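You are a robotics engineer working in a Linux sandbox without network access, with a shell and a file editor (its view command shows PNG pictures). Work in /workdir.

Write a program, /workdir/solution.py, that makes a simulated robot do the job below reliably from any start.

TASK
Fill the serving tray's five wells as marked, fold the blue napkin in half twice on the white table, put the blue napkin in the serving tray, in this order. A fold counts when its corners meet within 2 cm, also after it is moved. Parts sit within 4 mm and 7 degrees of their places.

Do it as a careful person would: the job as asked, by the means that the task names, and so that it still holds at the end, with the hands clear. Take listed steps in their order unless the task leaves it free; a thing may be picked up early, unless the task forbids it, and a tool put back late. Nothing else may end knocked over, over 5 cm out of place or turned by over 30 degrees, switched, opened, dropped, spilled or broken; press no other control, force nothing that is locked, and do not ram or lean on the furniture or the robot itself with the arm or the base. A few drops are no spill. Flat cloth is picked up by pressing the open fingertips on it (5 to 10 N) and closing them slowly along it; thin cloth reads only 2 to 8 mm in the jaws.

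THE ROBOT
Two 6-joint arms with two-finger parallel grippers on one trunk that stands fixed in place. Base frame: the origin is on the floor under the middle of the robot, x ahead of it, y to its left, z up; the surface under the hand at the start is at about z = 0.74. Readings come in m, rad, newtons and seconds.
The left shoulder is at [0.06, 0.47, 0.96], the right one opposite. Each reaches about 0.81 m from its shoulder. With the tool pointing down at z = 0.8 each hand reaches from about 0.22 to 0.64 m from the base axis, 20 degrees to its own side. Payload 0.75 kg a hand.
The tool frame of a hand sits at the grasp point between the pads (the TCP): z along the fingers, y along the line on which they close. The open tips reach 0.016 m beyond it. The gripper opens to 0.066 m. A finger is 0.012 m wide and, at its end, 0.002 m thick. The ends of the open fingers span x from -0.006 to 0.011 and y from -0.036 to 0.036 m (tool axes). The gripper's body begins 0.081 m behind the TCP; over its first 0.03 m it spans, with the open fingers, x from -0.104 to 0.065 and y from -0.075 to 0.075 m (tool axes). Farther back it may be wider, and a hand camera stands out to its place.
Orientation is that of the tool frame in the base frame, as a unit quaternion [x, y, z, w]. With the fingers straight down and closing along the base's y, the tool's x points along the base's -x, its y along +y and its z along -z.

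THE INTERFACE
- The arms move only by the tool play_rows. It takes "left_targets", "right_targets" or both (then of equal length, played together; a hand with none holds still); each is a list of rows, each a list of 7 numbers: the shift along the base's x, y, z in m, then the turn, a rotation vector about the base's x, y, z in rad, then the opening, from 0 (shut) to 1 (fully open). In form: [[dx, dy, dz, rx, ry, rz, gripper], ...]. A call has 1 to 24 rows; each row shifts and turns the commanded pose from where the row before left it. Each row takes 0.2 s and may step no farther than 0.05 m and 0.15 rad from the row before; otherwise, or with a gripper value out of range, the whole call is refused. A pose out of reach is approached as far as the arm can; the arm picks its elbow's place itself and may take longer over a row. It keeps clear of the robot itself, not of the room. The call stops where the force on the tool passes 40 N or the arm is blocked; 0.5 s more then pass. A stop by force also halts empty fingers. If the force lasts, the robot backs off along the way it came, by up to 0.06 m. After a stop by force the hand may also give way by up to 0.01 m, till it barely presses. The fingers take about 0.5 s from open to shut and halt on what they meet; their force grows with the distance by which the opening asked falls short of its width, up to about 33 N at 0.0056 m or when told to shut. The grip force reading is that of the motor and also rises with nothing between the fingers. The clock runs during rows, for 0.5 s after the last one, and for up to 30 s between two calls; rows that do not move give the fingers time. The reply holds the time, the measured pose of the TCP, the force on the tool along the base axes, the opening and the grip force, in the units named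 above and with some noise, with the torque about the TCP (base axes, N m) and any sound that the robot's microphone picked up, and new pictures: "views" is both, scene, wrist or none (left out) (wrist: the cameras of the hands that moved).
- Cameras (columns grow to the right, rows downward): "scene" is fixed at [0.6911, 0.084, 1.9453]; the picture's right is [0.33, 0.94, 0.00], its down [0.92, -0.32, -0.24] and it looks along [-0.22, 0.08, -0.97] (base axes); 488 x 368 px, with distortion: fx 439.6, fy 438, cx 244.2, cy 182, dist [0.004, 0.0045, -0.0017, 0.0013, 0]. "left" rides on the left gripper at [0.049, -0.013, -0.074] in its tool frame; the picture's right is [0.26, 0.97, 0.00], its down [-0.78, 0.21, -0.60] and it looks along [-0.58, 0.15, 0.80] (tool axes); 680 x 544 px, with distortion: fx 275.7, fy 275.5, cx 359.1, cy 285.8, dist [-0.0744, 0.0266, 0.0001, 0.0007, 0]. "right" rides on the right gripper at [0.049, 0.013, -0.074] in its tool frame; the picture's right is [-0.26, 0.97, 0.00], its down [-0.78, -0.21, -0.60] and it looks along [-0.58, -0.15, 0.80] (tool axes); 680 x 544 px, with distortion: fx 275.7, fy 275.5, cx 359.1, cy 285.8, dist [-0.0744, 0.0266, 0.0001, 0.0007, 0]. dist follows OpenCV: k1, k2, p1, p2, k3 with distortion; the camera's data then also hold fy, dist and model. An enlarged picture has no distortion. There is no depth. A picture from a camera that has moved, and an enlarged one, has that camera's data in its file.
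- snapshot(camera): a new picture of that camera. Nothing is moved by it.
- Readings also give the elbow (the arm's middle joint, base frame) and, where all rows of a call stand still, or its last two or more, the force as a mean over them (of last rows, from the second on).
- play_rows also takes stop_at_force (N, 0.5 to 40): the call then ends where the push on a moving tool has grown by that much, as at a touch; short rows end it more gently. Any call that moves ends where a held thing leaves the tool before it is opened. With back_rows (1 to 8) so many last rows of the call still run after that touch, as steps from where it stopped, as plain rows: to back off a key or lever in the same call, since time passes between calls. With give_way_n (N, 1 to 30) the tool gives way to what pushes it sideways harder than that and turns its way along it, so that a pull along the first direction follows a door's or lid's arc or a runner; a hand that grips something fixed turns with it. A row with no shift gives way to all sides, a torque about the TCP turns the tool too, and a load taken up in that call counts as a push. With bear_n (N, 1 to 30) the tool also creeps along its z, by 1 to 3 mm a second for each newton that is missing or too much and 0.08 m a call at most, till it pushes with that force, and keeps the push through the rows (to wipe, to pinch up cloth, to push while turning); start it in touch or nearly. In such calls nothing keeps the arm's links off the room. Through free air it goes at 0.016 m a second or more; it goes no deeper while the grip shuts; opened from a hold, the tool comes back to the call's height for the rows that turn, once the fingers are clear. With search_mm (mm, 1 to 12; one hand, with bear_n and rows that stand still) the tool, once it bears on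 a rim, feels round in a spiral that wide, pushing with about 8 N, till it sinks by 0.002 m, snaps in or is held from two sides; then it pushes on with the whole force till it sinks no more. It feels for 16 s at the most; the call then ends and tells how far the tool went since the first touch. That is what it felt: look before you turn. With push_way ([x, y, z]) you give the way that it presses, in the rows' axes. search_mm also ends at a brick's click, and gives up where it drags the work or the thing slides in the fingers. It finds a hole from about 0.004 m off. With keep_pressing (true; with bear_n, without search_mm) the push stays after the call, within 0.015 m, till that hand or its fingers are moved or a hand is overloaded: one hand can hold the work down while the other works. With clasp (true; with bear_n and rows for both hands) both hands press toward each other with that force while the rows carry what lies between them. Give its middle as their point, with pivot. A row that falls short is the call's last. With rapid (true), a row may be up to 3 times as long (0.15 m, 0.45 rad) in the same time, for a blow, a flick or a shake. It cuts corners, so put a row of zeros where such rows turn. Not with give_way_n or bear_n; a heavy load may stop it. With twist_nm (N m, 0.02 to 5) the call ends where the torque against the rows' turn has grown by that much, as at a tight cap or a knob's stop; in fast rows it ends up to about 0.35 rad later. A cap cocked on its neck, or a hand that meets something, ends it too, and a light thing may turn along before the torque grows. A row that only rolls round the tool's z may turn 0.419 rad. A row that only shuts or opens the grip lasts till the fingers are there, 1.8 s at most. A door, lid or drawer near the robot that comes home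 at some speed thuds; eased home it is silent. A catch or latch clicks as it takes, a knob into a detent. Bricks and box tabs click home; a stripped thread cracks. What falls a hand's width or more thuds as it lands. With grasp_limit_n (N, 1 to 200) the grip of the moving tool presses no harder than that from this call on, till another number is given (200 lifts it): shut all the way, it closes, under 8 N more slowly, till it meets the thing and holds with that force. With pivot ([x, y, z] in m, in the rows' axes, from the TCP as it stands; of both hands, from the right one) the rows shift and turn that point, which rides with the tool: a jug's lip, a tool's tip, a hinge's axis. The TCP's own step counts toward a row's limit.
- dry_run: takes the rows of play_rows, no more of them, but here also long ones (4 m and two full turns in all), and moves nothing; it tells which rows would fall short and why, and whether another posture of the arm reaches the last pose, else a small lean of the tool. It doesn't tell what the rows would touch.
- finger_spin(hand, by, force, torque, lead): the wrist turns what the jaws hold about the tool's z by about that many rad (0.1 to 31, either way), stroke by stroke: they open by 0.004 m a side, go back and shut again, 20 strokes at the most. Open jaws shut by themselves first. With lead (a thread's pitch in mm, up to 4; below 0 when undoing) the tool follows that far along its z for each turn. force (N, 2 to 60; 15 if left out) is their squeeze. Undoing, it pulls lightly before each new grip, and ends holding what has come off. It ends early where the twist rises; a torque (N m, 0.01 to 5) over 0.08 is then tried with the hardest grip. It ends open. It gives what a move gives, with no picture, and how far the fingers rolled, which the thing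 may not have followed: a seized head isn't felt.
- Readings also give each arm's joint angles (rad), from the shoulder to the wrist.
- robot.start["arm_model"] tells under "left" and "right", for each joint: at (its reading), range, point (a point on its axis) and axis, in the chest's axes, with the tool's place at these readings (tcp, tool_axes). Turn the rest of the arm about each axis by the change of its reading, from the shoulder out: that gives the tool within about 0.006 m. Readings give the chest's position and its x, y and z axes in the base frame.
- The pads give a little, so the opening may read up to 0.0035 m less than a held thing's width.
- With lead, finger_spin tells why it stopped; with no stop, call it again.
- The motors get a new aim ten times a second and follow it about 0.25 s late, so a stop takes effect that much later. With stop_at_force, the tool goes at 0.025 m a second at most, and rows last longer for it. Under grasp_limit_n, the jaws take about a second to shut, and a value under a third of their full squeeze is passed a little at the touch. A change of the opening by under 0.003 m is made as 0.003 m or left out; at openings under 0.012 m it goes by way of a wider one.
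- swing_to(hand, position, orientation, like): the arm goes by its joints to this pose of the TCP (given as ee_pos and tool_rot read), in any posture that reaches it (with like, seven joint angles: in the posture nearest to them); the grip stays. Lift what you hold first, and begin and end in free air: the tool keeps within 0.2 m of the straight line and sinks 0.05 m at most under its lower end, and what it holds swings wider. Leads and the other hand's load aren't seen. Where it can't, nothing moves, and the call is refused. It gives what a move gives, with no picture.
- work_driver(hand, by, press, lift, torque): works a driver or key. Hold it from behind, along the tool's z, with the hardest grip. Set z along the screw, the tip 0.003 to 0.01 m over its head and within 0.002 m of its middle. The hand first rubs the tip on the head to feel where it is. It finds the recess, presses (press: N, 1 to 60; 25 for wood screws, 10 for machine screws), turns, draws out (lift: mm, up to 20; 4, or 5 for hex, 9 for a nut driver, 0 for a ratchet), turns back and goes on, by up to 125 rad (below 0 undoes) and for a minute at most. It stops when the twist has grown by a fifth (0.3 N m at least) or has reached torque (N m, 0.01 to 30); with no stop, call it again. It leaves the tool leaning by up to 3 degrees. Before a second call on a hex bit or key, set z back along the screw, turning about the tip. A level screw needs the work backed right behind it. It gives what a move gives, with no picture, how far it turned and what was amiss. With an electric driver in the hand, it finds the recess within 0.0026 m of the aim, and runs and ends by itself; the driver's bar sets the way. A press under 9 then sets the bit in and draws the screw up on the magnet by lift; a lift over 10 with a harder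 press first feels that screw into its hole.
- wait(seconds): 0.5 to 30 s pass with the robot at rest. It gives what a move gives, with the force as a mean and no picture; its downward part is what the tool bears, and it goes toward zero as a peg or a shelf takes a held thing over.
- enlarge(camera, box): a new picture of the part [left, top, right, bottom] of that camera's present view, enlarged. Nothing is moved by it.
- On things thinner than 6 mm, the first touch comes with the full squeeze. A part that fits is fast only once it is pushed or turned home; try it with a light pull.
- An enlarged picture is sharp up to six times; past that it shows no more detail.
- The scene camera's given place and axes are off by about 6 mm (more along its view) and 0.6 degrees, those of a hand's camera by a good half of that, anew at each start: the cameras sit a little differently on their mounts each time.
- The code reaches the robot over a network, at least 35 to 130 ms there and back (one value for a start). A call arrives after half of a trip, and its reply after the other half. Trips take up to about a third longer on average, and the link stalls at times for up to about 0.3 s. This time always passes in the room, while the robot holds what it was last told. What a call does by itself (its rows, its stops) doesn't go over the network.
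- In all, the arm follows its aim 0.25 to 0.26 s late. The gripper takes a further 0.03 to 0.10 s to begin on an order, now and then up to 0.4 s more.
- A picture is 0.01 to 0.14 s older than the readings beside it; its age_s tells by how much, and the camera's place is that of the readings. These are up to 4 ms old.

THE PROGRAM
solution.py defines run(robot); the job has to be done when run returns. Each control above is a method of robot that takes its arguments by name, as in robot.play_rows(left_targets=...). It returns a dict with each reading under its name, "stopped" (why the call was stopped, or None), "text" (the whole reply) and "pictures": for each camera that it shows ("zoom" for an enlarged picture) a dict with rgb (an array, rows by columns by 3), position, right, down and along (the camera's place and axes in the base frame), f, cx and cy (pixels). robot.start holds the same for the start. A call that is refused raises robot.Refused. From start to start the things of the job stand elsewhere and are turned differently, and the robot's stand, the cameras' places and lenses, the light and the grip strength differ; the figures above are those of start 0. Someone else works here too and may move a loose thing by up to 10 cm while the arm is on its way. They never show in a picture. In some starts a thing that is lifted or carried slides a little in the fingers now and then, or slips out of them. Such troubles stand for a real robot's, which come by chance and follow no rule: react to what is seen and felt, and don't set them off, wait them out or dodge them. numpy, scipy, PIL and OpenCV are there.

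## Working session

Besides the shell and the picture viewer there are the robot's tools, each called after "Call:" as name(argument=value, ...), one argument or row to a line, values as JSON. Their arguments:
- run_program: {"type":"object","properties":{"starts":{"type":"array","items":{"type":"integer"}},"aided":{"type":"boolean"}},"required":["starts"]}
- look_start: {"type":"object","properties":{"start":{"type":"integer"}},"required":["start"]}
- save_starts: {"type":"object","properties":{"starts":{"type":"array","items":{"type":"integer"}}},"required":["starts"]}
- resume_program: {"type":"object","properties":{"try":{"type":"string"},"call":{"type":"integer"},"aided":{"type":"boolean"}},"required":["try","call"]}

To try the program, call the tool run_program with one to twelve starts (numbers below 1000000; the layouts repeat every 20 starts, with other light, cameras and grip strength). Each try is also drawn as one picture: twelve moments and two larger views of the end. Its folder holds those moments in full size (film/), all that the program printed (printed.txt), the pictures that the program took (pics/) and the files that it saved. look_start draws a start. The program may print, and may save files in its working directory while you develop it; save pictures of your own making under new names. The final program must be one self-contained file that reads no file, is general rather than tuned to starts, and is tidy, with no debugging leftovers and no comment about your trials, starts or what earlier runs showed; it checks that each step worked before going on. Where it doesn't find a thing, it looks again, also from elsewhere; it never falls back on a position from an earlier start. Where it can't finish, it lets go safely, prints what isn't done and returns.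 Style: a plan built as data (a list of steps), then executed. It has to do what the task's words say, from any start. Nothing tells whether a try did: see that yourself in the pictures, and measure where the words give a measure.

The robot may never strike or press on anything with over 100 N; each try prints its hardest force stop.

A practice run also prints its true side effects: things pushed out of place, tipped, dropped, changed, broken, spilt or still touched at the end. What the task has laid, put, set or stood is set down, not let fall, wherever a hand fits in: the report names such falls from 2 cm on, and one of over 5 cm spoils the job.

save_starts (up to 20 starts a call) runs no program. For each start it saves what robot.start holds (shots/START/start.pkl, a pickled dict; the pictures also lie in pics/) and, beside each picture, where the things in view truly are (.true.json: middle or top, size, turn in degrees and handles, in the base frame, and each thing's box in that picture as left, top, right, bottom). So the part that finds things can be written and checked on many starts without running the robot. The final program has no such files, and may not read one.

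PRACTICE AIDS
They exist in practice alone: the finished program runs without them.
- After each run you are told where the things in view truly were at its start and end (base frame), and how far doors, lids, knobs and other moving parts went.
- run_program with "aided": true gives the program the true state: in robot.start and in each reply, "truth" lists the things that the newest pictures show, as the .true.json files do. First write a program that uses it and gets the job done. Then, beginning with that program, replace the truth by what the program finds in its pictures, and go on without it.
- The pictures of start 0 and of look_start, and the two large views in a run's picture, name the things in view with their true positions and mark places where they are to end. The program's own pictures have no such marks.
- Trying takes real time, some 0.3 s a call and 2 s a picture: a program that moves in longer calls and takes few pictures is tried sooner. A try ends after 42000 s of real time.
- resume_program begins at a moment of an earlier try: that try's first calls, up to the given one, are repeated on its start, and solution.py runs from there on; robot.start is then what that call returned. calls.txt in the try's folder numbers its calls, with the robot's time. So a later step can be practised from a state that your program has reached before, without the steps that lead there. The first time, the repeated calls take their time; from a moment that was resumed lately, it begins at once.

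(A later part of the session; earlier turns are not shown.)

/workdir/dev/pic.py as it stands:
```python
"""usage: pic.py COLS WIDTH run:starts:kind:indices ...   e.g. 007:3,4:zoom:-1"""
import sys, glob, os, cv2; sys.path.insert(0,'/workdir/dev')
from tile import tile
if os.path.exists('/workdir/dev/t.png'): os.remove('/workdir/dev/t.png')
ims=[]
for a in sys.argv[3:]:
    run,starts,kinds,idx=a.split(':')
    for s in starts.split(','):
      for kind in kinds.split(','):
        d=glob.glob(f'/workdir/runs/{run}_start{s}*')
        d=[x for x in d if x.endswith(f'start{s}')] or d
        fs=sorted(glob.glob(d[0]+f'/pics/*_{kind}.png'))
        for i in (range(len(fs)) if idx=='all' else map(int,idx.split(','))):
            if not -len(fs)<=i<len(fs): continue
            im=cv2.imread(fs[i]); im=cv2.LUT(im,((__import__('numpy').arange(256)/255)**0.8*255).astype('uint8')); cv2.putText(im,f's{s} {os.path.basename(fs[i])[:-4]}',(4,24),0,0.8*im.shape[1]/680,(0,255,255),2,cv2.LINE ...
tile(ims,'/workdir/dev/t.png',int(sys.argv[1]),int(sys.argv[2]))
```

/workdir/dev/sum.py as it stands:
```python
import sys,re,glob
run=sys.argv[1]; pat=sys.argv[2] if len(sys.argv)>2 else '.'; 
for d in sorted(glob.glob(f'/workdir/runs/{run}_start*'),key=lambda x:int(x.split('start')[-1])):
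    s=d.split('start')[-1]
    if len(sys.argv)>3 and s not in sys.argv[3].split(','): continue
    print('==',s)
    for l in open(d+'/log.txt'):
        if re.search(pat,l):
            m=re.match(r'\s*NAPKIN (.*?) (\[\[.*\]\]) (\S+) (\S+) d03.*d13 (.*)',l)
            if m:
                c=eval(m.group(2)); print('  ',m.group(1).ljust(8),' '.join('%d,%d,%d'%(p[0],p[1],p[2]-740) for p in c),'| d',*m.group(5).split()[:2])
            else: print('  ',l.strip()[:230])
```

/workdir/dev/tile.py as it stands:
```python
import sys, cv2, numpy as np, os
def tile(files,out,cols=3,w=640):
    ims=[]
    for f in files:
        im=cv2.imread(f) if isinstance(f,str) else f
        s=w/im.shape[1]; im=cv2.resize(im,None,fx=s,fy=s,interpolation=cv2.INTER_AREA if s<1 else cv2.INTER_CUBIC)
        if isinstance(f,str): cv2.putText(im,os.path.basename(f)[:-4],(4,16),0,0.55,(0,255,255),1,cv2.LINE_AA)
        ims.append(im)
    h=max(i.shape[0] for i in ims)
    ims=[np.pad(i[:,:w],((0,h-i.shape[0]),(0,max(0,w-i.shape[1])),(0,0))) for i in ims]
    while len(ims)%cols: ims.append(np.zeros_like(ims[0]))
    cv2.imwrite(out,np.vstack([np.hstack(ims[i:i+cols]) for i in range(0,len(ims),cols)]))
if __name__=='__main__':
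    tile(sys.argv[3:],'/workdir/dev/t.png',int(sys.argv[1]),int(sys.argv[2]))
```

```bash
cd /workdir && python3 dev/sum.py 015 'VARIANT|NAPKIN (fold1|lifted|hanging|over|fold2)|PINCH2' 0,4,7,9,10,18 | cut -c1-110
```

```text
== 0
   VARIANT 1 5 2 0.0 1
   hanging  544,142,26 612,-209,19 627,-215,23 569,139,33 | d 26 17
   fold1    495,136,1 556,-222,1 559,-231,1 498,127,2 | d 10 9
   lifted   479,134,35 563,-191,1 565,-200,1 486,129,37 | d 9 9
   PINCH2 1 5 0.0 False right 2 0.0
   fold1    506,152,1 562,-192,1 564,-201,1 510,146,3 | d 7 9
   lifted   503,146,58 563,-180,1 568,-184,2 504,146,57 | d 1 6
   PINCH2 2 5 0.0 False right 2 0.0
   fold1    525,167,4 562,-180,1 566,-184,2 523,159,3 | d 8 6
== 4
   VARIANT 2 5 2 0.6 3
   hanging  532,123,20 595,-232,20 622,-236,25 547,117,26 | d 17 28
   fold1    479,115,1 541,-242,1 544,-252,1 484,107,2 | d 9 10
   lifted   475,91,35 550,-229,1 560,-228,1 478,93,49 | d 14 10
   PINCH2 2 5 0.6 True right 2 1.7
   hanging  329,33,253 227,-61,-14 281,101,26 308,66,372 | d 125 175
   over     456,23,2 250,-129,-1 307,100,1 400,70,105 | d 126 236
   fold2    404,41,2 250,-132,-2 302,100,1 271,98,1 | d 145 238
== 7
   VARIANT 2 9 4 0.6 1
   hanging  549,136,28 599,-223,16 626,-228,21 560,127,32 | d 15 28
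   fold1    489,122,1 552,-236,1 557,-244,1 494,114,2 | d 9 9
   lifted   485,99,34 557,-217,1 563,-222,2 483,100,55 | d 21 8
   PINCH2 2 9 0.6 False right 4 0.0
   fold1    498,121,7 556,-219,1 561,-225,2 499,125,7 | d 4 8
   lifted   488,125,55 556,-209,1 567,-205,1 484,119,61 | d 9 12
   PINCH2 3 9 0.6 False right 4 1.2
   fold1    494,142,6 556,-209,1 566,-205,1 483,144,11 | d 12 11
   lifted   464,120,43 557,-200,1 567,-196,1 463,120,44 | d 1 11
   PINCH2 1 9 0.6 False right 4 0.0
== 9
   VARIANT 1 9 2 0.0 1
   hanging  550,133,28 603,-225,17 618,-231,22 569,125,32 | d 21 17
   fold1    476,123,1 551,-232,1 553,-242,1 481,114,2 | d 10 10
   lifted   463,114,42 555,-209,1 557,-218,1 473,107,37 | d 13 9
   PINCH2 1 9 0.0 False right 2 0.0
   fold1    483,136,1 555,-209,1 556,-219,1 485,129,2 | d 7 10
   lifted   481,127,32 566,-184,1 584,-169,1 477,127,44 | d 13 23
   PINCH2 2 9 0.0 True right 2 1.9
   hanging  316,67,356 300,93,24 295,111,36 316,62,369 | d 14 22
   over     408,73,90 366,96,0 375,117,1 408,68,102 | d 13 23
   fold2    415,98,31 361,100,1 369,122,1 428,95,18 | d 19 23
== 10
   VARIANT 2 5 4 0.0 2
   hanging  546,147,19 612,-208,22 652,-208,28 574,141,23 | d 29 40
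   fold1    493,143,1 560,-214,1 561,-224,1 499,134,2 | d 11 10
   lifted   486,131,34 570,-188,1 576,-188,2 481,132,54 | d 21 6
   PINCH2 2 5 0.0 False right 4 0.0
   fold1    488,156,11 570,-187,1 576,-187,2 498,149,6 | d 13 6
   lifted   481,144,66 575,-170,1 580,-170,2 482,143,67 | d 2 5
   PINCH2 3 5 0.0 False right 4 0.0
   fold1    482,165,19 574,-171,1 580,-171,2 487,163,17 | d 6 6
   lifted   463,162,51 577,-153,1 582,-154,2 479,150,53 | d 20 5
   PINCH2 1 5 0.0 False right 4 0.0
== 18
   VARIANT 1 5 4 0.0 1
   hanging  532,135,19 590,-221,17 602,-228,21 555,129,25 | d 25 14
   fold1    472,124,1 538,-234,1 539,-244,1 475,114,2 | d 10 10
   lifted   455,111,37 540,-210,1 541,-221,1 461,107,39 | d 7 11
   PINCH2 1 5 0.0 False right 4 0.0
   fold1    477,141,4 540,-211,1 540,-222,1 482,129,2 | d 13 11
   lifted   474,132,39 543,-193,1 544,-203,1 475,133,40 | d 2 10
   PINCH2 2 5 0.0 True right 4 1.8
   hanging  306,74,359 315,59,8 325,76,10 306,76,359 | d 2 20
   over     397,78,95 280,59,1 294,90,1 397,79,95 | d 1 34
   fold2    298,84,4 280,60,1 294,91,1 307,88,2 | d 10 34
   lifted   290,100,5 275,64,1 293,91,1 305,100,44 | d 42 32
   fold2    290,100,1 275,63,1 293,91,1 296,99,2 | d 6 33
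   lifted   297,106,46 270,63,1 287,95,1 296,106,49 | d 3 36
   fold2    286,107,17 270,63,1 287,96,1 293,112,7 | d 13 37
```

```bash
cd /workdir && python3 dev/pic.py 4 500 015:1:zoom:all && ls runs/015_start1/pics | grep -c png
```

```text
60
```

View /workdir/dev/t.png

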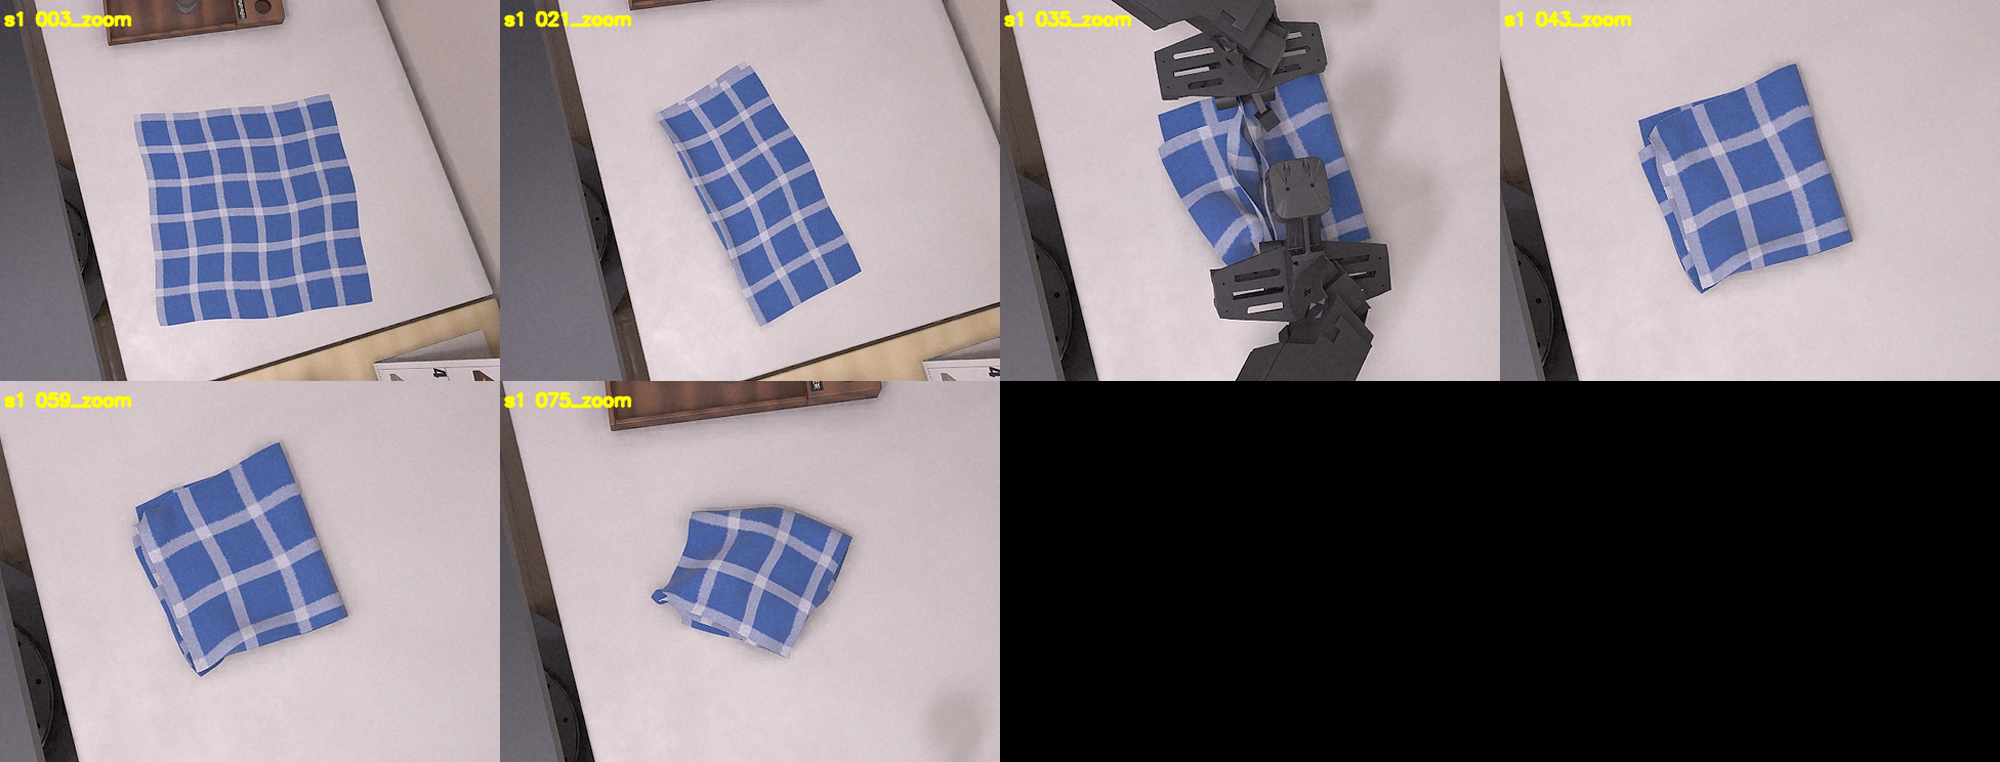

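```bash
cd /workdir && for r in 016_start0 017_start1 011_start19 010_start19 015_start1 018_start3; do echo $r; grep -E '^\[' runs/$r/log.txt | tail -1 | cut -c1-60; done; grep -E '^\[|NAPKIN|pressed|closed|arrived|lag' runs/015_start1/log.txt | cut -c1-150 | head -90
```

```text
016_start0
017_start1
011_start19
[7] t=14.4 (70) | l [579.7 100.1 993.3] F[ 2.4 -1.1  0.4] T[
010_start19
[2] t=5.8 (27) | l [ 527.9  204.7 1006. ] F[ 1.3 -0.7  1.8] 
015_start1
[58] t=141.7 (2801) | l [ 241.6  549.  1012.6] F[-4.2 -2.9 -
018_start3
[56] t=113.3 (1293) | l [ 242.4  552.  1015.7] F[4.  1.8 0.6
[1] t=3.5 (15) | l [ 240.6  557.9 1002.1] F[5.  0.9 1.5] T[ 2. 10.  6.] w66.0 | r [ 240.5 -497.2 1009.1] F[ 4.4 -0.2  2.1] T[  1. -10. -11.] w66.0 
    NAPKIN start [[329, 131, 741], [280, -227, 741], [633, -286, 741], [685, 74, 741]] 0.742 1.0 d03 d12 d01 d23 d02 d13 361 358 361 364 516 505
[3] t=7.7 (36) | l [498.6  73.  825.7] F[-12.2   9.5   1. ] T[11. -3. -6.] w46.4 | r [ 448.3 -253.2  845.3] F[-6.3 -3.3  0.6] T[ -1.  -2. -10.] w48.0 
[4] t=10.0 (50) | l [497.2  76.9 763.8] F[-5.3  5.3  2. ] T[-2.  4. -4.] w46.4 | r [ 444.3 -258.4  778.1] F[-6.4 -4.   2.2] T[ 0. 12.  7.] w48.0 
[5] t=11.6 (61) | l [499.2  72.2 768.4] F[-11.4   8.9   2.9] T[-2. 11. -7.] w46.4 | r [ 449.7 -253.   767.3] F[-4.9 -4.7  2.2] T[-2.  9.  5.] w48.0 
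[6] t=13.2 (70) | l [501.8  68.5 769.4] F[-0.4  1.2  1. ] T[-1.  9. -9.] w46.4 | r [ 449.8 -253.5  769.9] F[-6.5 -5.1  2.5] T[-3. 11.  8.] w48.0 
[7] t=16.3 (142) | l [504.1  67.  760.7] F[-7.6  6.4  5.7] T[  1. -15.   7.] w46.4 | r [ 454.7 -250.9  758.5] F[-4.2 -3.3  5.2] T[-7.  5.  3.] w44.8 
    pressed left [ 1.7 -1.8  2.8] [0.1 0.  0.7]
    pressed right [1.9 0.7 1. ] [-0.1  0.  -0.4]
[8] t=20.0 (258) | l [504.5  66.3 760.4] F[-1.6  2.6  7. ] T[-2.  4.  5.] w2.6 | r [ 455.6 -249.9  758.8] F[-1.8 -1.6  7. ] T[1. 2. 4.] w1.8 
    closed left [ 2.1 -2.5  2.6] [-0.  -0.3  0.3] WIDTH 2.6
    closed right [2.8 1.6 1.3] [-0.1 -0.2 -0.2] WIDTH 1.8
    NAPKIN closed [[349, 128, 741], [302, -232, 741], [617, -284, 741], [670, 76, 741]] 0.756 0.93 d03 d12 d01 d23 d02 d13 325 319 363 364 491 480
[9] t=21.3 (304) | l [495.6  69.  776.2] F[-0.5 -0.1 -5.4] T[-10.  -6.  -6.] w1.8 | r [ 448.  -253.3  783.6] F[ 1.9  1.4 -4.5] T[  5. -11.   1.] w1.8 
[10] t=25.4 (411) | l [546.6  96.1 941.6] F[ 7.6 -6.2  0.5] T[  3.  13. -10.] w1.8 | r [ 599.  -210.2  937.9] F[-13.9  -6.8  -2.2] T[ -5.   6. -12.] w
    NAPKIN hanging [[540, 143, 760], [603, -211, 758], [627, -218, 761], [565, 137, 762]] 0.935 0.12 d03 d12 d01 d23 d02 d13 26 25 360 360 371 350
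[11] t=29.5 (527) | l [335.6  63.5 783.5] F[ 2.  -2.4  1.4] T[9. 4. 3.] w1.8 | r [ 387.5 -253.3  766.8] F[ 6.2  3.4 -4.8] T[-13.  12.   0.] w1.8 
[12] t=30.5 (566) | l [326.5  64.2 772.2] F[ 0.2 -0.2  1.7] T[-1. -1. -1.] w1.8 | r [ 383.  -251.9  769.2] F[ 4.4  2.7 -5. ] T[  5. -10.   4.] w1.8 
    NAPKIN laid [[480, 135, 741], [552, -220, 741], [556, -231, 741], [486, 125, 742]] 0.767 0.52 d03 d12 d01 d23 d02 d13 12 12 362 363 374 351
[13] t=32.0 (620) | l [326.4  64.  771.8] F[ 0.7 -1.5  2.9] T[6. 4. 4.] w19.8 | r [ 382.2 -252.   769. ] F[ 3.7  2.9 -4.7] T[-7.  3. -8.] w19.8 
[14] t=34.4 (658) | l [306.5  66.7 840.3] F[-0.8  0.  -5.2] T[-7.  2.  6.] w19.8 | r [ 365.6 -254.6  854.4] F[-0.8  0.4 -5. ] T[ 1. -9. -6.] w19.8 
[15] t=38.1 (672) | l [239.1 554.9 995. ] F[-4.3 -3.3 -3.1] T[-5. -5.  9.] w19.8 | r [ 243.8 -494.5 1006.1] F[5.2 0.  1.4] T[ 5. -8. 10.] w19.8 
    NAPKIN fold1 [[480, 135, 741], [552, -220, 741], [556, -231, 741], [486, 125, 742]] 0.755 0.54 d03 d12 d01 d23 d02 d13 12 12 362 363 374 351
[17] t=42.8 (694) | l [479.6 113.5 828. ] F[-12.7   9.5   0.7] T[-12.  -3.  -3.] w50.8 | r [336.9  67.1 835.4] F[ -5.5 -16.4   1. ] T[13.  6.  1.] w50
[18] t=44.8 (705) | l [475.7 117.7 767.2] F[ 1.2 -0.2  1.5] T[-1.  9. -8.] w50.8 | r [330.3  62.4 773.6] F[ -4.1 -15.2   3.3] T[-12.  10.   2.] w50.8 
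[19] t=46.9 (739) | l [473.3 113.5 770.4] F[-9.  8.  3.] T[-3.  7. -7.] w50.8 | r [326.3  67.  773.7] F[-2.5 -7.8  3.3] T[-10.   9.  -3.] w50.8 
[20] t=48.5 (760) | l [475.4 113.7 771.1] F[-11.1  10.1   2.2] T[-5.  4. -6.] w50.8 | r [323.3  66.  776.9] F[ -3.1 -11.4   2.5] T[-14.  10.   3.] w50
[21] t=51.2 (832) | l [476.4 113.4 759.1] F[-10.6   9.2   8.7] T[20.  0.  7.] w51.6 | r [323.4  67.7 763.8] F[ -4.8 -13.9   8. ] T[ 9. 21. 21.] w49.6 
    pressed left [-4.1  3.7  2.7] [ 0.9  0.7 -0. ]
    pressed right [-4.1 -3.   6.3] [-0.7 -0.1  0.1]
[22] t=54.8 (984) | l [480.5 105.7 759.4] F[ 3.8 -3.  11.5] T[10. 14.  4.] w3.2 | r [322.   78.1 762.3] F[ -3.3 -10.2  12. ] T[10. -2.  0.] w8.0 
    closed left [ 0.2 -4.7  3.1] [-0.4 -0.7  0.2] WIDTH 3.2
    closed right [-5.4  6.2  4.9] [ 1.6 -0.8  0.6] WIDTH 8.0
    NAPKIN closed [[482, 114, 741], [560, -200, 741], [571, -199, 741], [487, 116, 741]] 0.758 0.5 d03 d12 d01 d23 d02 d13 5 11 324 326 325 324
[23] t=57.0 (1051) | l [469.4 113.5 789.8] F[-0.3 -0.1 -4.3] T[-11.  -6.  -5.] w1.8 | r [317.2  65.9 785.6] F[-0.4  3.7 -5.2] T[ 11. -10.   0.] w1.6 
    NAPKIN lifted [[470, 123, 771], [564, -194, 741], [575, -192, 741], [476, 124, 771]] 0.787 0.49 d03 d12 d01 d23 d02 d13 6 11 332 333 333 331
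[24] t=61.9 (1188) | l [ 314.4   70.2 1110.4] F[  7.9 -10.6   5.9] T[ -1. -11. -11.] w1.8 | r [ 302.4  -71.1 1124.7] F[-6.3 -6.7 -5.5] T[  7.  -8. -14
    NAPKIN hanging [[317, 81, 1092], [316, 64, 754], [315, 91, 759], [317, 87, 1093]] 1.119 0.08 d03 d12 d01 d23 d02 d13 6 27 338 334 333 340
[25] t=66.1 (1311) | l [531.8  66.7 916.2] F[-14.   10.7  -1.1] T[9. 6. 3.] w1.8 | r [531.3 -81.9 923.7] F[-8.5 -5.4  0.3] T[-10.   4. -12.] w1.6 
    NAPKIN half laid [[536, 75, 897], [322, 71, 741], [331, 105, 741], [536, 82, 897]] 0.92 0.31 d03 d12 d01 d23 d02 d13 7 35 265 259 259 265
[26] t=68.8 (1403) | l [410.3  73.2 848.2] F[10.1 -9.4 -2.1] T[ 1.  8. -9.] w1.8 | r [401.4 -79.8 853. ] F[ 7.4  7.7 -2.8] T[-9.  7. -3.] w1.6 
    NAPKIN over [[411, 83, 829], [322, 70, 741], [331, 104, 741], [411, 90, 830]] 0.848 0.27 d03 d12 d01 d23 d02 d13 7 35 126 120 121 127
[28] t=70.4 (1443) | l [383.3  77.9 810.6] F[ 7.7 -7.5 -1.7] T[ 1.  7. -6.] w1.8 | r [376.4 -70.6 828.3] F[0.6 0.5 4.2] T[-11.  12.   0.] w1.6 
    lag left [-8.6  2.4 -9.4] [-3.3  1.5 -0.1]
    lag right [0. 0. 0.] [0. 0. 0.]
[29] t=72.4 (1514) | l [360.1  82.4 774.7] F[ 4.4 -4.9  0.3] T[ 5. -3.  6.] w1.8 | r [355.1 -78.1 770.2] F[0.8 0.5 3.3] T[-11.  13.  -1.] w1.6 
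    arrived left [0.2 1.8 6.3] [-0.5 -0.5  0.4]
    arrived right [-1.  -1.   0.6] [ 0.6 -0.2 -0.2]
    NAPKIN laid [[360, 90, 756], [321, 71, 741], [330, 104, 741], [360, 97, 756]] 0.774 0.28 d03 d12 d01 d23 d02 d13 7 34 46 34 36 49
[30] t=74.1 (1570) | l [338.9  87.  769.3] F[ 6.7 -6.9 -4.2] T[ 10.   1. -13.] w39.6 | r [336.8 -79.1 762. ] F[ 5.8  3.8 -3.3] T[-8.  1. 14.] w40.6 
    NAPKIN opened [[334, 84, 748], [321, 72, 741], [330, 105, 741], [340, 88, 742]] 0.762 0.28 d03 d12 d01 d23 d02 d13 9 34 19 20 22 25
[31] t=76.0 (1607) | l [342.3  90.2 864.7] F[-0.3  1.2 -4.1] T[-5.  1. -4.] w39.6 | r [330.8 -84.4 836.4] F[ 0.7 -0.6 -5.3] T[11. -3.  2.] w40.4 
[32] t=79.2 (1621) | l [ 248.7  553.9 1023.2] F[-4.5 -2.9 -3.8] T[ 9.  0. 10.] w39.6 | r [ 237.7 -496.6  996.9] F[ 0.3  0.3 -4.4] T[  6. -12.  -8.] w4
    NAPKIN fold2 [[334, 84, 747], [321, 72, 741], [330, 105, 741], [340, 87, 742]] 0.762 0.28 d03 d12 d01 d23 d02 d13 8 34 19 21 22 24
[34] t=83.0 (1643) | l [330.9  81.3 831.5] F[-3.9  8.4  1. ] T[-2.  6. 16.] w48.6 
[35] t=84.8 (1651) | l [330.3  88.6 773.3] F[-1.4  3.3  2.2] T[ 5.  9. -1.] w48.6 
[36] t=86.4 (1658) | l [327.2  85.1 778. ] F[-4.3  8.1  2.9] T[ 8.  7. -6.] w48.6 
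[37] t=88.0 (1666) | l [330.5  82.3 776.8] F[-3.3  6.7  3. ] T[ 4.  9. -3.] w48.6 
[38] t=90.6 (1709) | l [331.1  81.7 759.4] F[-4.6  7.9  8.2] T[ -4.  24. -13.] w48.8 
    pressed left [-1.7  3.9  1.4] [0.5 0.2 0.1]
[39] t=94.2 (1813) | l [332.1  73.  758.5] F[ 0.3 -1.8 11.7] T[ 5.  6. -2.] w0.4 
    closed left [ 0.4 -4.7  0.7] [-0.8 -0.5 -0.4] WIDTH 0.4
    NAPKIN closed [[322, 77, 747], [319, 69, 744], [333, 99, 740], [335, 72, 741]] 0.762 0.27 d03 d12 d01 d23 d02 d13 15 33 9 27 26 17
[40] t=95.7 (1858) | l [325.9  82.  795.3] F[ 0.9 -2.8 -5.4] T[-7. -7.  1.] w0.8 
    NAPKIN lifted [[317, 82, 748], [314, 70, 741], [325, 100, 741], [330, 82, 775]] 0.79 0.27 d03 d12 d01 d23 d02 d13 30 32 14 39 21 39
[41] t=96.9 (1893) | l [358.5  77.9 774.8] F[-5.9  7.4  1.8] T[ 2. -8.  6.] w0.8 
[42] t=98.5 (1938) | l [344.5  79.1 769.2] F[ 7.1 -8.3 -3.8] T[ 5.  7. -5.] w40.4 
    NAPKIN opened [[317, 82, 748], [314, 70, 741], [325, 100, 741], [329, 79, 742]] 0.761 0.27 d03 d12 d01 d23 d02 d13 14 32 14 21 21 18
[43] t=100.3 (1960) | l [343.9  79.4 857.8] F[-1.6 -0.2 -3.9] T[ 1. -6.  1.] w40.4 
[44] t=103.6 (1972) | l [ 238.9  547.4 1016.4] F[-3.1 -2.2 -4.3] T[ 6. -5. 10.] w40.4 
    NAPKIN fold2 [[317, 82, 748], [314, 70, 741], [325, 100, 741], [329, 79, 742]] 0.761 0.27 d03 d12 d01 d23 d02 d13 14 32 14 21 21 18
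[46] t=107.2 (1988) | l [338.6  75.2 848.3] F[-5.9  7.7  0.8] T[-8.  0. 12.] w63.4 
[47] t=109.0 (1994) | l [335.6  79.4 787.8] F[-4.6  7.5  1.7] T[ 4.  7. -5.] w63.4 
[48] t=110.6 (2000) | l [331.4  77.6 778.7] F[-4.4  8.7  2.3] T[ 2. 11. -3.] w63.4 
[49] t=113.2 (2043) | l [334.7  73.1 757.9] F[-4.4  7.5  6.5] T[-27.  22.  -9.] w63.2 
    pressed left [ 0.   0.5 -0.1] [-0.  -0.   0.2]
[50] t=121.9 (2277) | l [332.2  67.4 758. ] F[-1.3 -0.4 12.1] T[ 0. 11.  2.] w3.2 
    closed left [-2.5 -5.1  0. ] [-0.2 -0.2 -0.2] WIDTH 3.2
    NAPKIN closed [[325, 80, 745], [328, 79, 740], [321, 84, 750], [340, 71, 758]] 0.767 0.24 d03 d12 d01 d23 d02 d13 22 13 6 24 8 23
[51] t=123.3 (2327) | l [326.1  77.4 797.5] F[ 0.2 -0.8 -4.7] T[-11.   0.   1.] w2.4 
    NAPKIN lifted [[320, 92, 785], [321, 90, 778], [316, 95, 790], [334, 81, 798]] 0.801 0.24 d03 d12 d01 d23 d02 d13 22 14 7 24 7 25
[52] t=126.2 (2406) | r [ 432.2 -304.4  884.4] F[-6.6 -2.2  0.8] T[-9. 14. -2.] w40.4 
[53] t=130.2 (2545) | l [ 560.5   50.2 1009.9] F[-12.3  10.4  -3.4] T[-3. -5. -8.] w2.2 
    NAPKIN hanging [[560, 56, 996], [564, 54, 988], [554, 59, 999], [578, 57, 1014]] 1.024 0.1 d03 d12 d01 d23 d02 d13 25 16 9 28 7 30
[55] t=135.0 (2713) | l [328.9  49.2 766.6] F[ 7.2 -9.6 -4. ] T[  8.   5. -10.] w2.2 
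    NAPKIN laid [[322, 57, 754], [338, 23, 744], [318, 58, 762], [345, 53, 762]] 0.778 0.22 d03 d12 d01 d23 d02 d13 25 44 39 27 9 36
[56] t=136.6 (2756) | l [328.4  48.9 766.6] F[ 3.2 -5.2 -4.5] T[  0. -10.   7.] w40.0 
    NAPKIN opened [[320, 54, 746], [339, 22, 746], [313, 61, 743], [339, 51, 760]] 0.772 0.23 d03 d12 d01 d23 d02 d13 24 47 37 33 10 32
[57] t=138.4 (2784) | l [332.6  50.8 850.9] F[ 1.4 -0.1 -4. ] T[-7.  1.  5.] w40.0 
[58] t=141.7 (2801) | l [ 241.6  549.  1012.6] F[-4.2 -2.9 -3.9] T[10. -3.  6.] w40.0 grep: runs/016_start0/log.txt: No such file or directory
grep: runs/017_start1/log.txt: No such file or directory
```

```bash
cd /workdir && ls runs/015_start1/pics/*_left.png | xargs -n1 basename | tr '\n' ' '; python3 dev/pic.py 4 500 015:1:left:8,9,10,11,14,15,16,17,18,19,20,21
```

```text
000_left.png 004_left.png 010_left.png 011_left.png 013_left.png 014_left.png 016_left.png 018_left.png 022_left.png 027_left.png 029_left.png 030_left.png 032_left.png 033_left.png 034_left.png 037_left.png 038_left.png 044_left.png 049_left.png 051_left.png 052_left.png 055_left.png 060_left.png 064_left.png 065_left.png 067_left.png 069_left.png 071_left.png 072_left.png 
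```

View /workdir/dev/t.png

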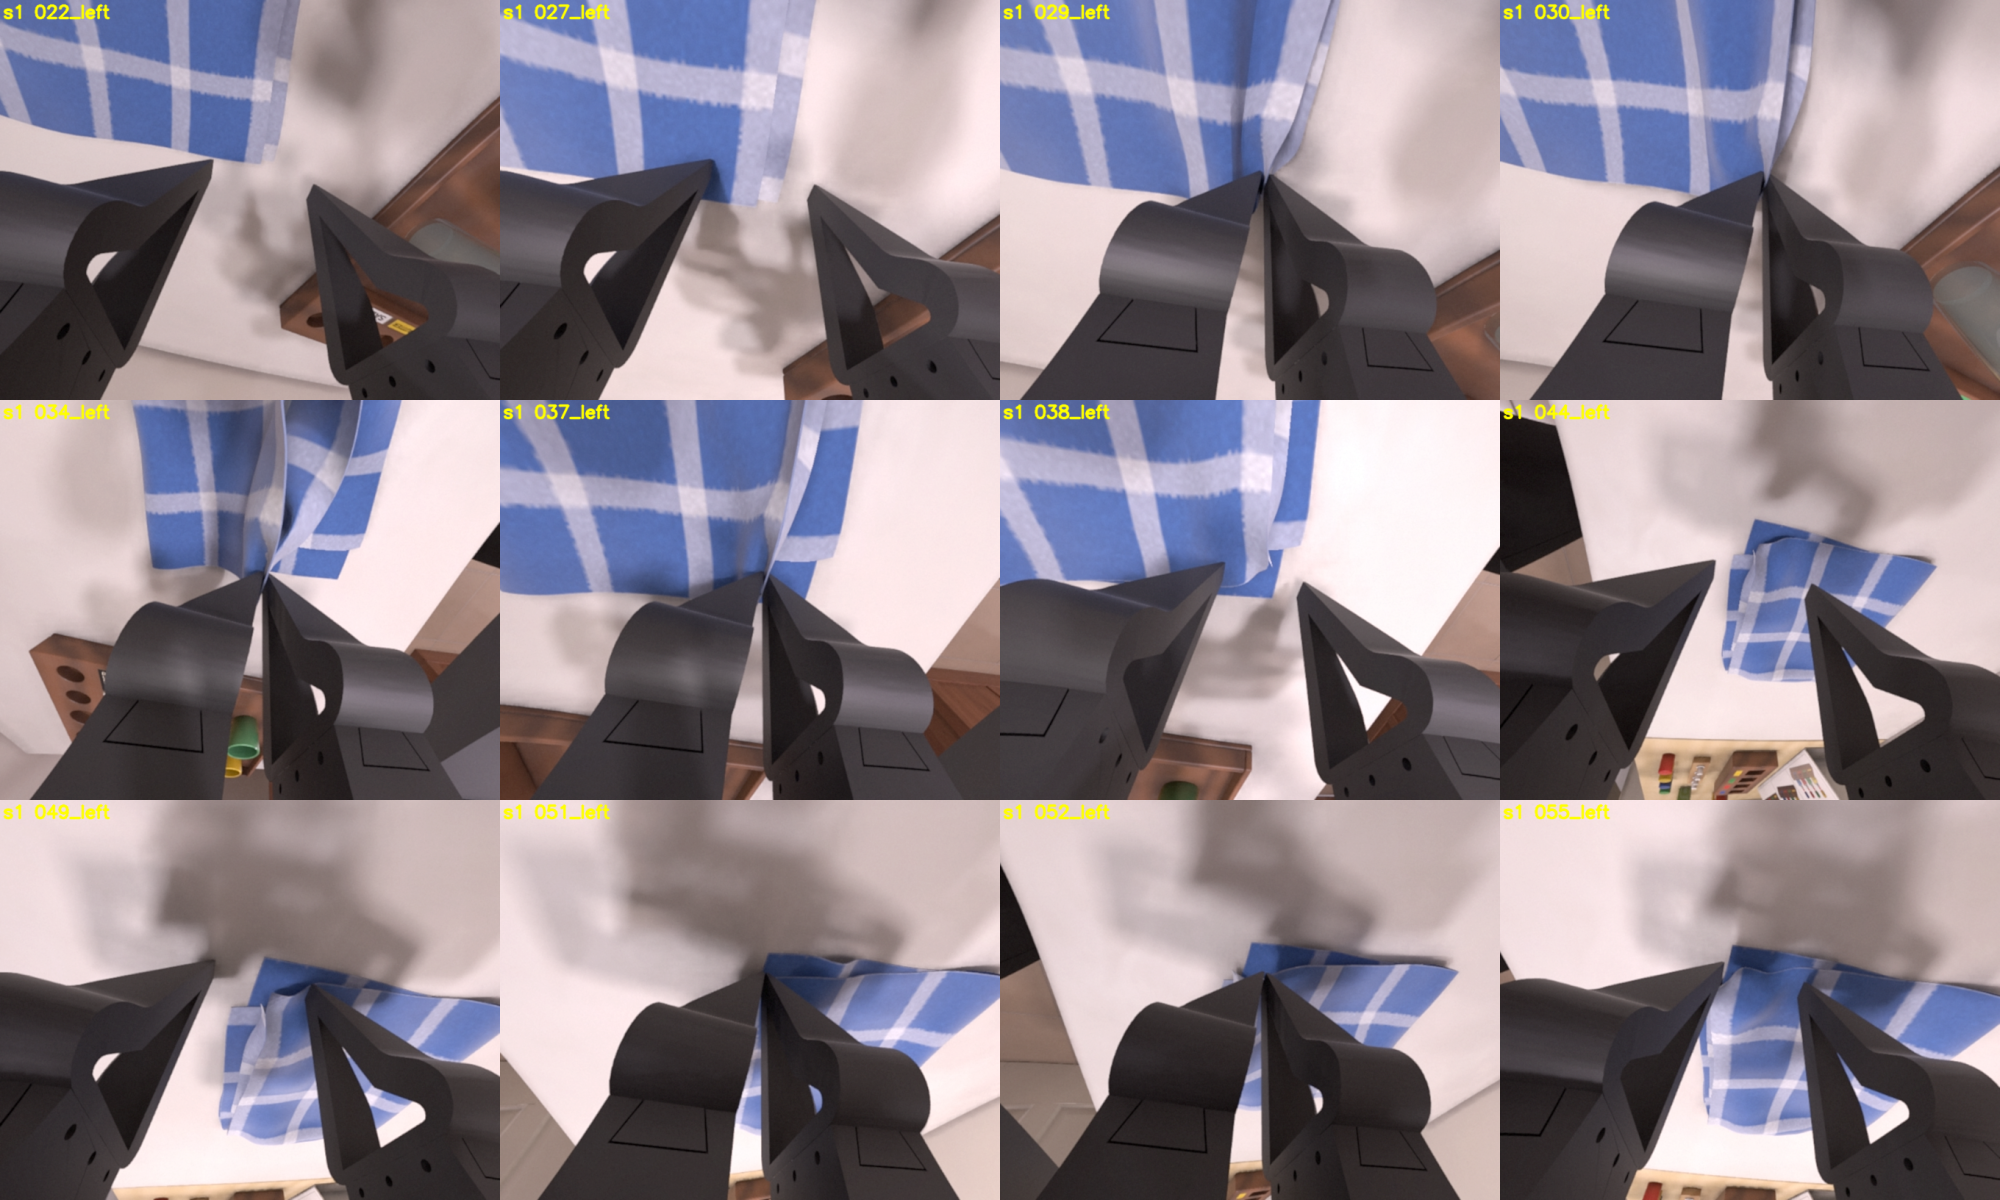

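```bash
cd /workdir && cat dev/fric.py dev/lag.py; python3 dev/fric.py 2>&1 | tail -30; python3 dev/lag.py 2>&1 | tail -30; python3 dev/sum.py 015 'VARIANT|pressed left|closed left' 4,5,7,10,1 | cut -c1-100
```

```text
from traym import *
def chain(model,q):
    T=np.eye(4);A=[];Pn=[]
    for i in range(7):
        a=np.array(model['axis'][i]);p=np.array(model['point'][i])+[0,0,0.96]
        if i==2: continue
        A.append(T[:3,:3]@a);Pn.append(apply(T,p));R=turn(a*(q[i]-model['at'][i]));T=T@pose(p-R@p,R)
    return T@pose(np.array(model['tcp'])+[0,0,.96],np.array(model['tool_axes']).T),np.array(A),np.array(Pn)
R=[]
for s in (9,5,0):
    st,log=pickle.load(open(f'runs/006_start{s}/log.pkl','rb'))
    for h in HANDS:
        m=st['arm_model'][h];prev=np.array(st[h+'_joint angles'])
        for r in log:
            if 't' not in r: continue
            q=np.array(r[h+'_joint angles']);T=toolpose(r,h);F,A,Pn=chain(m,q);J=np.r_[np.cross(A,T[:3,3]-Pn).T,A.T]
            dq=np.linalg.solve(J,gap(T,pose(*r['cmd'][h])));tau=J.T@np.r_[r.get(h+'_mean force',r[h+'_contact_force']),r[h+'_wrist_torque']]
            mv=np.delete(q-prev,2);prev=q;R.append(np.r_[s,h=='right',dq,tau,mv,np.delete(q,2)])
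R=np.array(R)
c=R[:,1]+2*((R[:,0]>0)*1+(R[:,0]>5))
cv2.imwrite('dev/t.png',np.vstack([np.hstack([scatter(R[:,14+j],np.degrees(R[:,2+j]),c,'lag vs move') for j in range(6)]),np.hstack([scatter(np.degrees(R[:,2+j]),R[:,8+j],c,'tau vs lag') for j in range(6)])]))
import sys; sys.path.insert(0,'/workdir/dev')
for f in ('a_geom','b_arm'): exec(open(f'/workdir/src/{f}.py').read())
from util import *
def note(*a): pass
np.set_printoptions(precision=2,suppress=True,linewidth=200)
R=[]
for s in (9,5,0):
    st,log=pickle.load(open(f'/workdir/runs/006_start{s}/log.pkl','rb'))
    for h in HANDS:
        a=Arm(h,st); prev=a.angles
        for r in log:
            if 't' not in r: continue
            a.read(r); J=a.kinematics(a.angles)[1]
            dq=np.linalg.solve(J,gap(a.reading,pose(*r['cmd'][h]))); tau=J.T@np.r_[a.force,a.torque]
            R.append(np.r_[s,h=='right',dq,tau,a.angles-prev,a.angles]); prev=a.angles
R=np.array(R); print(R.shape); print(st['arm_model']['left']); print(log[3]['text'])
c=R[:,1]+2*((R[:,0]>0)*1+(R[:,0]>5))
for j in range(6):
    for k in range(6):
        m=c==k; A=np.c_[R[m,8+j],np.ones(m.sum())]; p=np.linalg.lstsq(A,np.degrees(R[m,2+j]),rcond=None)[0]
        print(j,k,p,'res',(A@p-np.degrees(R[m,2+j])).std().round(2),end=' | ')
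    print()
cv2.imwrite('/workdir/dev/t.png',np.vstack([np.hstack([scatter(R[:,14+j],np.degrees(R[:,2+j]),c,'lag vs move') for j in range(6)]),np.hstack([scatter(np.degrees(R[:,2+j]),R[:,8+j],c,'tau vs lag') for j in range(6)])]))
{'at': [0.57229, -0.03683, 0.0, 1.85075, 0.00017, 1.34931, 0.5695], 'range': [[-3.05433, 3.05433], [-1.81514, 1.22173], [0.0, 0.0], [0.03491, 3.10669], [-3.05433, 3.05433], [-1.8326, 2.19911], [-3.05433, 3.05433]], 'point': [[0.06, 0.47, -0.048], [0.06, 0.47, 0.0], [0.06, 0.47, 0.0], [0.1007, 0.4438, 0.302], [0.2639, 0.3386, 0.2539], [0.3455, 0.2861, 0.2298], [0.3436, 0.2873, 0.1251]], 'axis': [[0.0, 0.0, -1.0], [0.5415, 0.8407, 0.0], [0.0, 0.0, 0.0], [0.5415, 0.8407, 0.0], [-0.816, 0.5256, 0.2407], [0.5415, 0.8407, -0.0001], [0.0182, -0.0116, 0.9998]], 'slides': [False, False, False, False, False, False, False], 'tcp': [0.342, 0.2884, 0.0301], 'tool_axes': [[-0.9998, 0.0019, 0.0174], [0.0021, 0.9999, 0.0116], [-0.0174, 0.0116, -0.9998]]}
t: 9.2
left_ee_pos: [0.5728, 0.3007, 0.9312]
left_tool_rot: [0.518, 0.842, -0.069, 0.137]
left_contact_force: [13.2, -3.3, -0.1]
left_mean force: [12.15, -2.93, -0.01]
left_wrist_torque: [0.07, 0.1, 0.12]
left_width: 0.0661
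left_grasp_force: 0.1
left_joint angles: [0.239, 0.529, 0.0, 1.267, 0.237, 1.134, -0.941]
left_elbow: [0.257, 0.422, 1.1891]
right_ee_pos: [0.3514, -0.0705, 0.8412]
right_tool_rot: [-0.572, 0.802, 0.133, 0.113]
right_contact_force: [5.7, 7.7, -2.2]
right_mean force: [6.55, 7.11, -3.17]
right_wrist_torque: [-0.12, 0.06, -0.04]
right_width: 0.0661
right_grasp_force: 0.0
right_joint angles: [0.859, 0.476, 0.0, 1.7, 0.318, 0.703, -0.599]
right_elbow: [0.1841, -0.3261, 1.199]
left joints allow a turn about the tool's z of: [2.094, -4.014]
right joints allow a turn about the tool's z of: [3.665, -2.443]
chest position: [-0.0001, -0.0001, 0.9601]
chest axes: [[1.0, 0.0, 0.0], [0.0, 1.0, 0.0], [0.0, 0.0, 1.0]]
0 0 [0.14 0.33] res 0.23 | 0 1 [-0.26  0.47] res 0.33 | 0 2 [0.   0.47] res 0.36 | 0 3 [-0.87  0.47] res 0.3 | 0 4 [0.09 0.68] res 0.4 | 0 5 [-0.57  0.25] res 0.43 | 
1 0 [ 0.08 -0.7 ] res 0.63 | 1 1 [-0.32  0.56] res 0.93 | 1 2 [ 0.49 -0.74] res 0.68 | 1 3 [0.23 0.15] res 0.63 | 1 4 [ 0.85 -0.72] res 0.56 | 1 5 [ 0.74 -0.21] res 0.48 | 
2 0 [-0.05  0.23] res 0.62 | 2 1 [-0.11  0.15] res 1.67 | 2 2 [-0.27  0.02] res 0.17 | 2 3 [-0.22 -0.17] res 0.86 | 2 4 [-0.16  0.18] res 0.43 | 2 5 [-0.18 -0.21] res 0.83 | 
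3 0 [-1.2  -0.82] res 0.34 | 3 1 [-0.   -0.92] res 0.7 | 3 2 [-0.46 -0.62] res 0.49 | 3 3 [-0.83 -1.03] res 0.68 | 3 4 [ 0.31 -0.73] res 0.6 | 3 5 [-1.51 -0.83] res 0.74 | 
4 0 [-0.15 -0.9 ] res 0.66 | 4 1 [-0.01 -1.03] res 1.59 | 4 2 [ 0.17 -0.32] res 0.35 | 4 3 [ 0.14 -0.97] res 1.0 | 4 4 [-0.08 -0.5 ] res 0.36 | 4 5 [ 0.11 -0.64] res 1.05 | 
5 0 [0.06 0.29] res 0.38 | 5 1 [-3.97  0.69] res 0.76 | 5 2 [-1.    0.65] res 0.45 | 5 3 [-2.21  0.92] res 0.76 | 5 4 [-2.33  0.91] res 0.56 | 5 5 [-0.01  0.67] res 0.76 | 
== 1
   VARIANT 2 9 2 0.0 2
   pressed left [ 1.7 -1.8  2.8] [0.1 0.  0.7]
   closed left [ 2.1 -2.5  2.6] [-0.  -0.3  0.3] WIDTH 2.6
   pressed left [-4.1  3.7  2.7] [ 0.9  0.7 -0. ]
   closed left [ 0.2 -4.7  3.1] [-0.4 -0.7  0.2] WIDTH 3.2
   pressed left [-1.7  3.9  1.4] [0.5 0.2 0.1]
   closed left [ 0.4 -4.7  0.7] [-0.8 -0.5 -0.4] WIDTH 0.4
   pressed left [ 0.   0.5 -0.1] [-0.  -0.   0.2]
   closed left [-2.5 -5.1  0. ] [-0.2 -0.2 -0.2] WIDTH 3.2
== 4
   VARIANT 2 5 2 0.6 3
   pressed left [-0.4 -0.4  1. ] [ 0.3  0.2 -0.3]
   closed left [ 1.1 -1.3  0.9] [ 0.2 -0.1 -0.3] WIDTH 1.7
   pressed left [-3.3  1.9  2.4] [ 1.   1.1 -0.3]
   closed left [-1.   0.5  3.1] [0.6 0.4 0.3] WIDTH 2.0
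== 5
   VARIANT 3 9 2 0.6 1
   pressed left [0.3 0.1 1.2] [ 0.2 -0.  -0. ]
   closed left [ 1.2 -1.9  1.3] [-0.  -0.4 -0. ] WIDTH 1.9
   pressed left [-3.6  4.2  3.6] [0.7 0.2 0.4]
   closed left [-0.8  2.2  3.6] [ 0.2 -0.4  0.3] WIDTH 4.2
   pressed left [-3.3  2.5  4.3] [0.3 0.4 0.4]
   closed left [3.4 4.2 3.9] [ 0.2 -0.7  0.7] WIDTH 2.7
   pressed left [-2.7  1.8  3.5] [ 0.5  0.2 -0.1]
   closed left [-1.1 -0.9  2.6] [ 0.3 -0.6  0.2] WIDTH 3.0
   pressed left [-1.6  5.7  3.4] [ 0.5  0.4 -0.2]
   closed left [-4.8 -1.1  1.7] [-0.2  0.1 -0.7] WIDTH 4.9
   pressed left [-0.6 -1.4  1.8] [-0.2 -0.3  0.1]
   closed left [-3.3 -6.6  1.8] [-0.7 -0.8 -0.5] WIDTH 1.9
== 7
   VARIANT 2 9 4 0.6 1
   pressed left [0.2 0.4 0.9] [ 0.5  0.  -0.2]
   closed left [-0.2 -1.1  0.7] [ 0.6 -0.2 -0.3] WIDTH 2.4
   pressed left [-0.6  0.5  2.8] [0.3 0.  0.3]
   closed left [ 2.9 -2.   3.2] [-0.2 -0.8  0.9] WIDTH 3.2
   pressed left [-1.6  3.4  2.8] [0.4 0.4 0.2]
   closed left [-0.4  2.2  2.6] [0.  0.2 0.3] WIDTH 2.8
   pressed left [-3.5  3.4  2.8] [0.7 0.3 0.4]
   closed left [3.2 3.4 2.8] [-0.5 -0.8  0.8] WIDTH 2.4
== 10
   VARIANT 2 5 4 0.0 2
   pressed left [2.2 0.5 2.8] [ 0.3 -0.1  0.4]
   closed left [ 2.5 -1.5  2.7] [ 0.1 -0.5  0.3] WIDTH 3.4
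   pressed left [-1.   1.4  3.4] [0.8 0.5 0.1]
   closed left [ 1.2 -5.   3.6] [-0.2 -0.2 -0.5] WIDTH 3.1
   pressed left [-0.7  2.5  4. ] [0.8 0.4 0.3]
   closed left [2.3 0.5 3.8] [ 0.1 -0.2  0.4] WIDTH 9.2
   pressed left [-1.4  1.3  4.1] [0.9 0.2 0.3]
   closed left [-0.8 -3.   4.2] [ 0.5 -0.4  0. ] WIDTH 3.1
```

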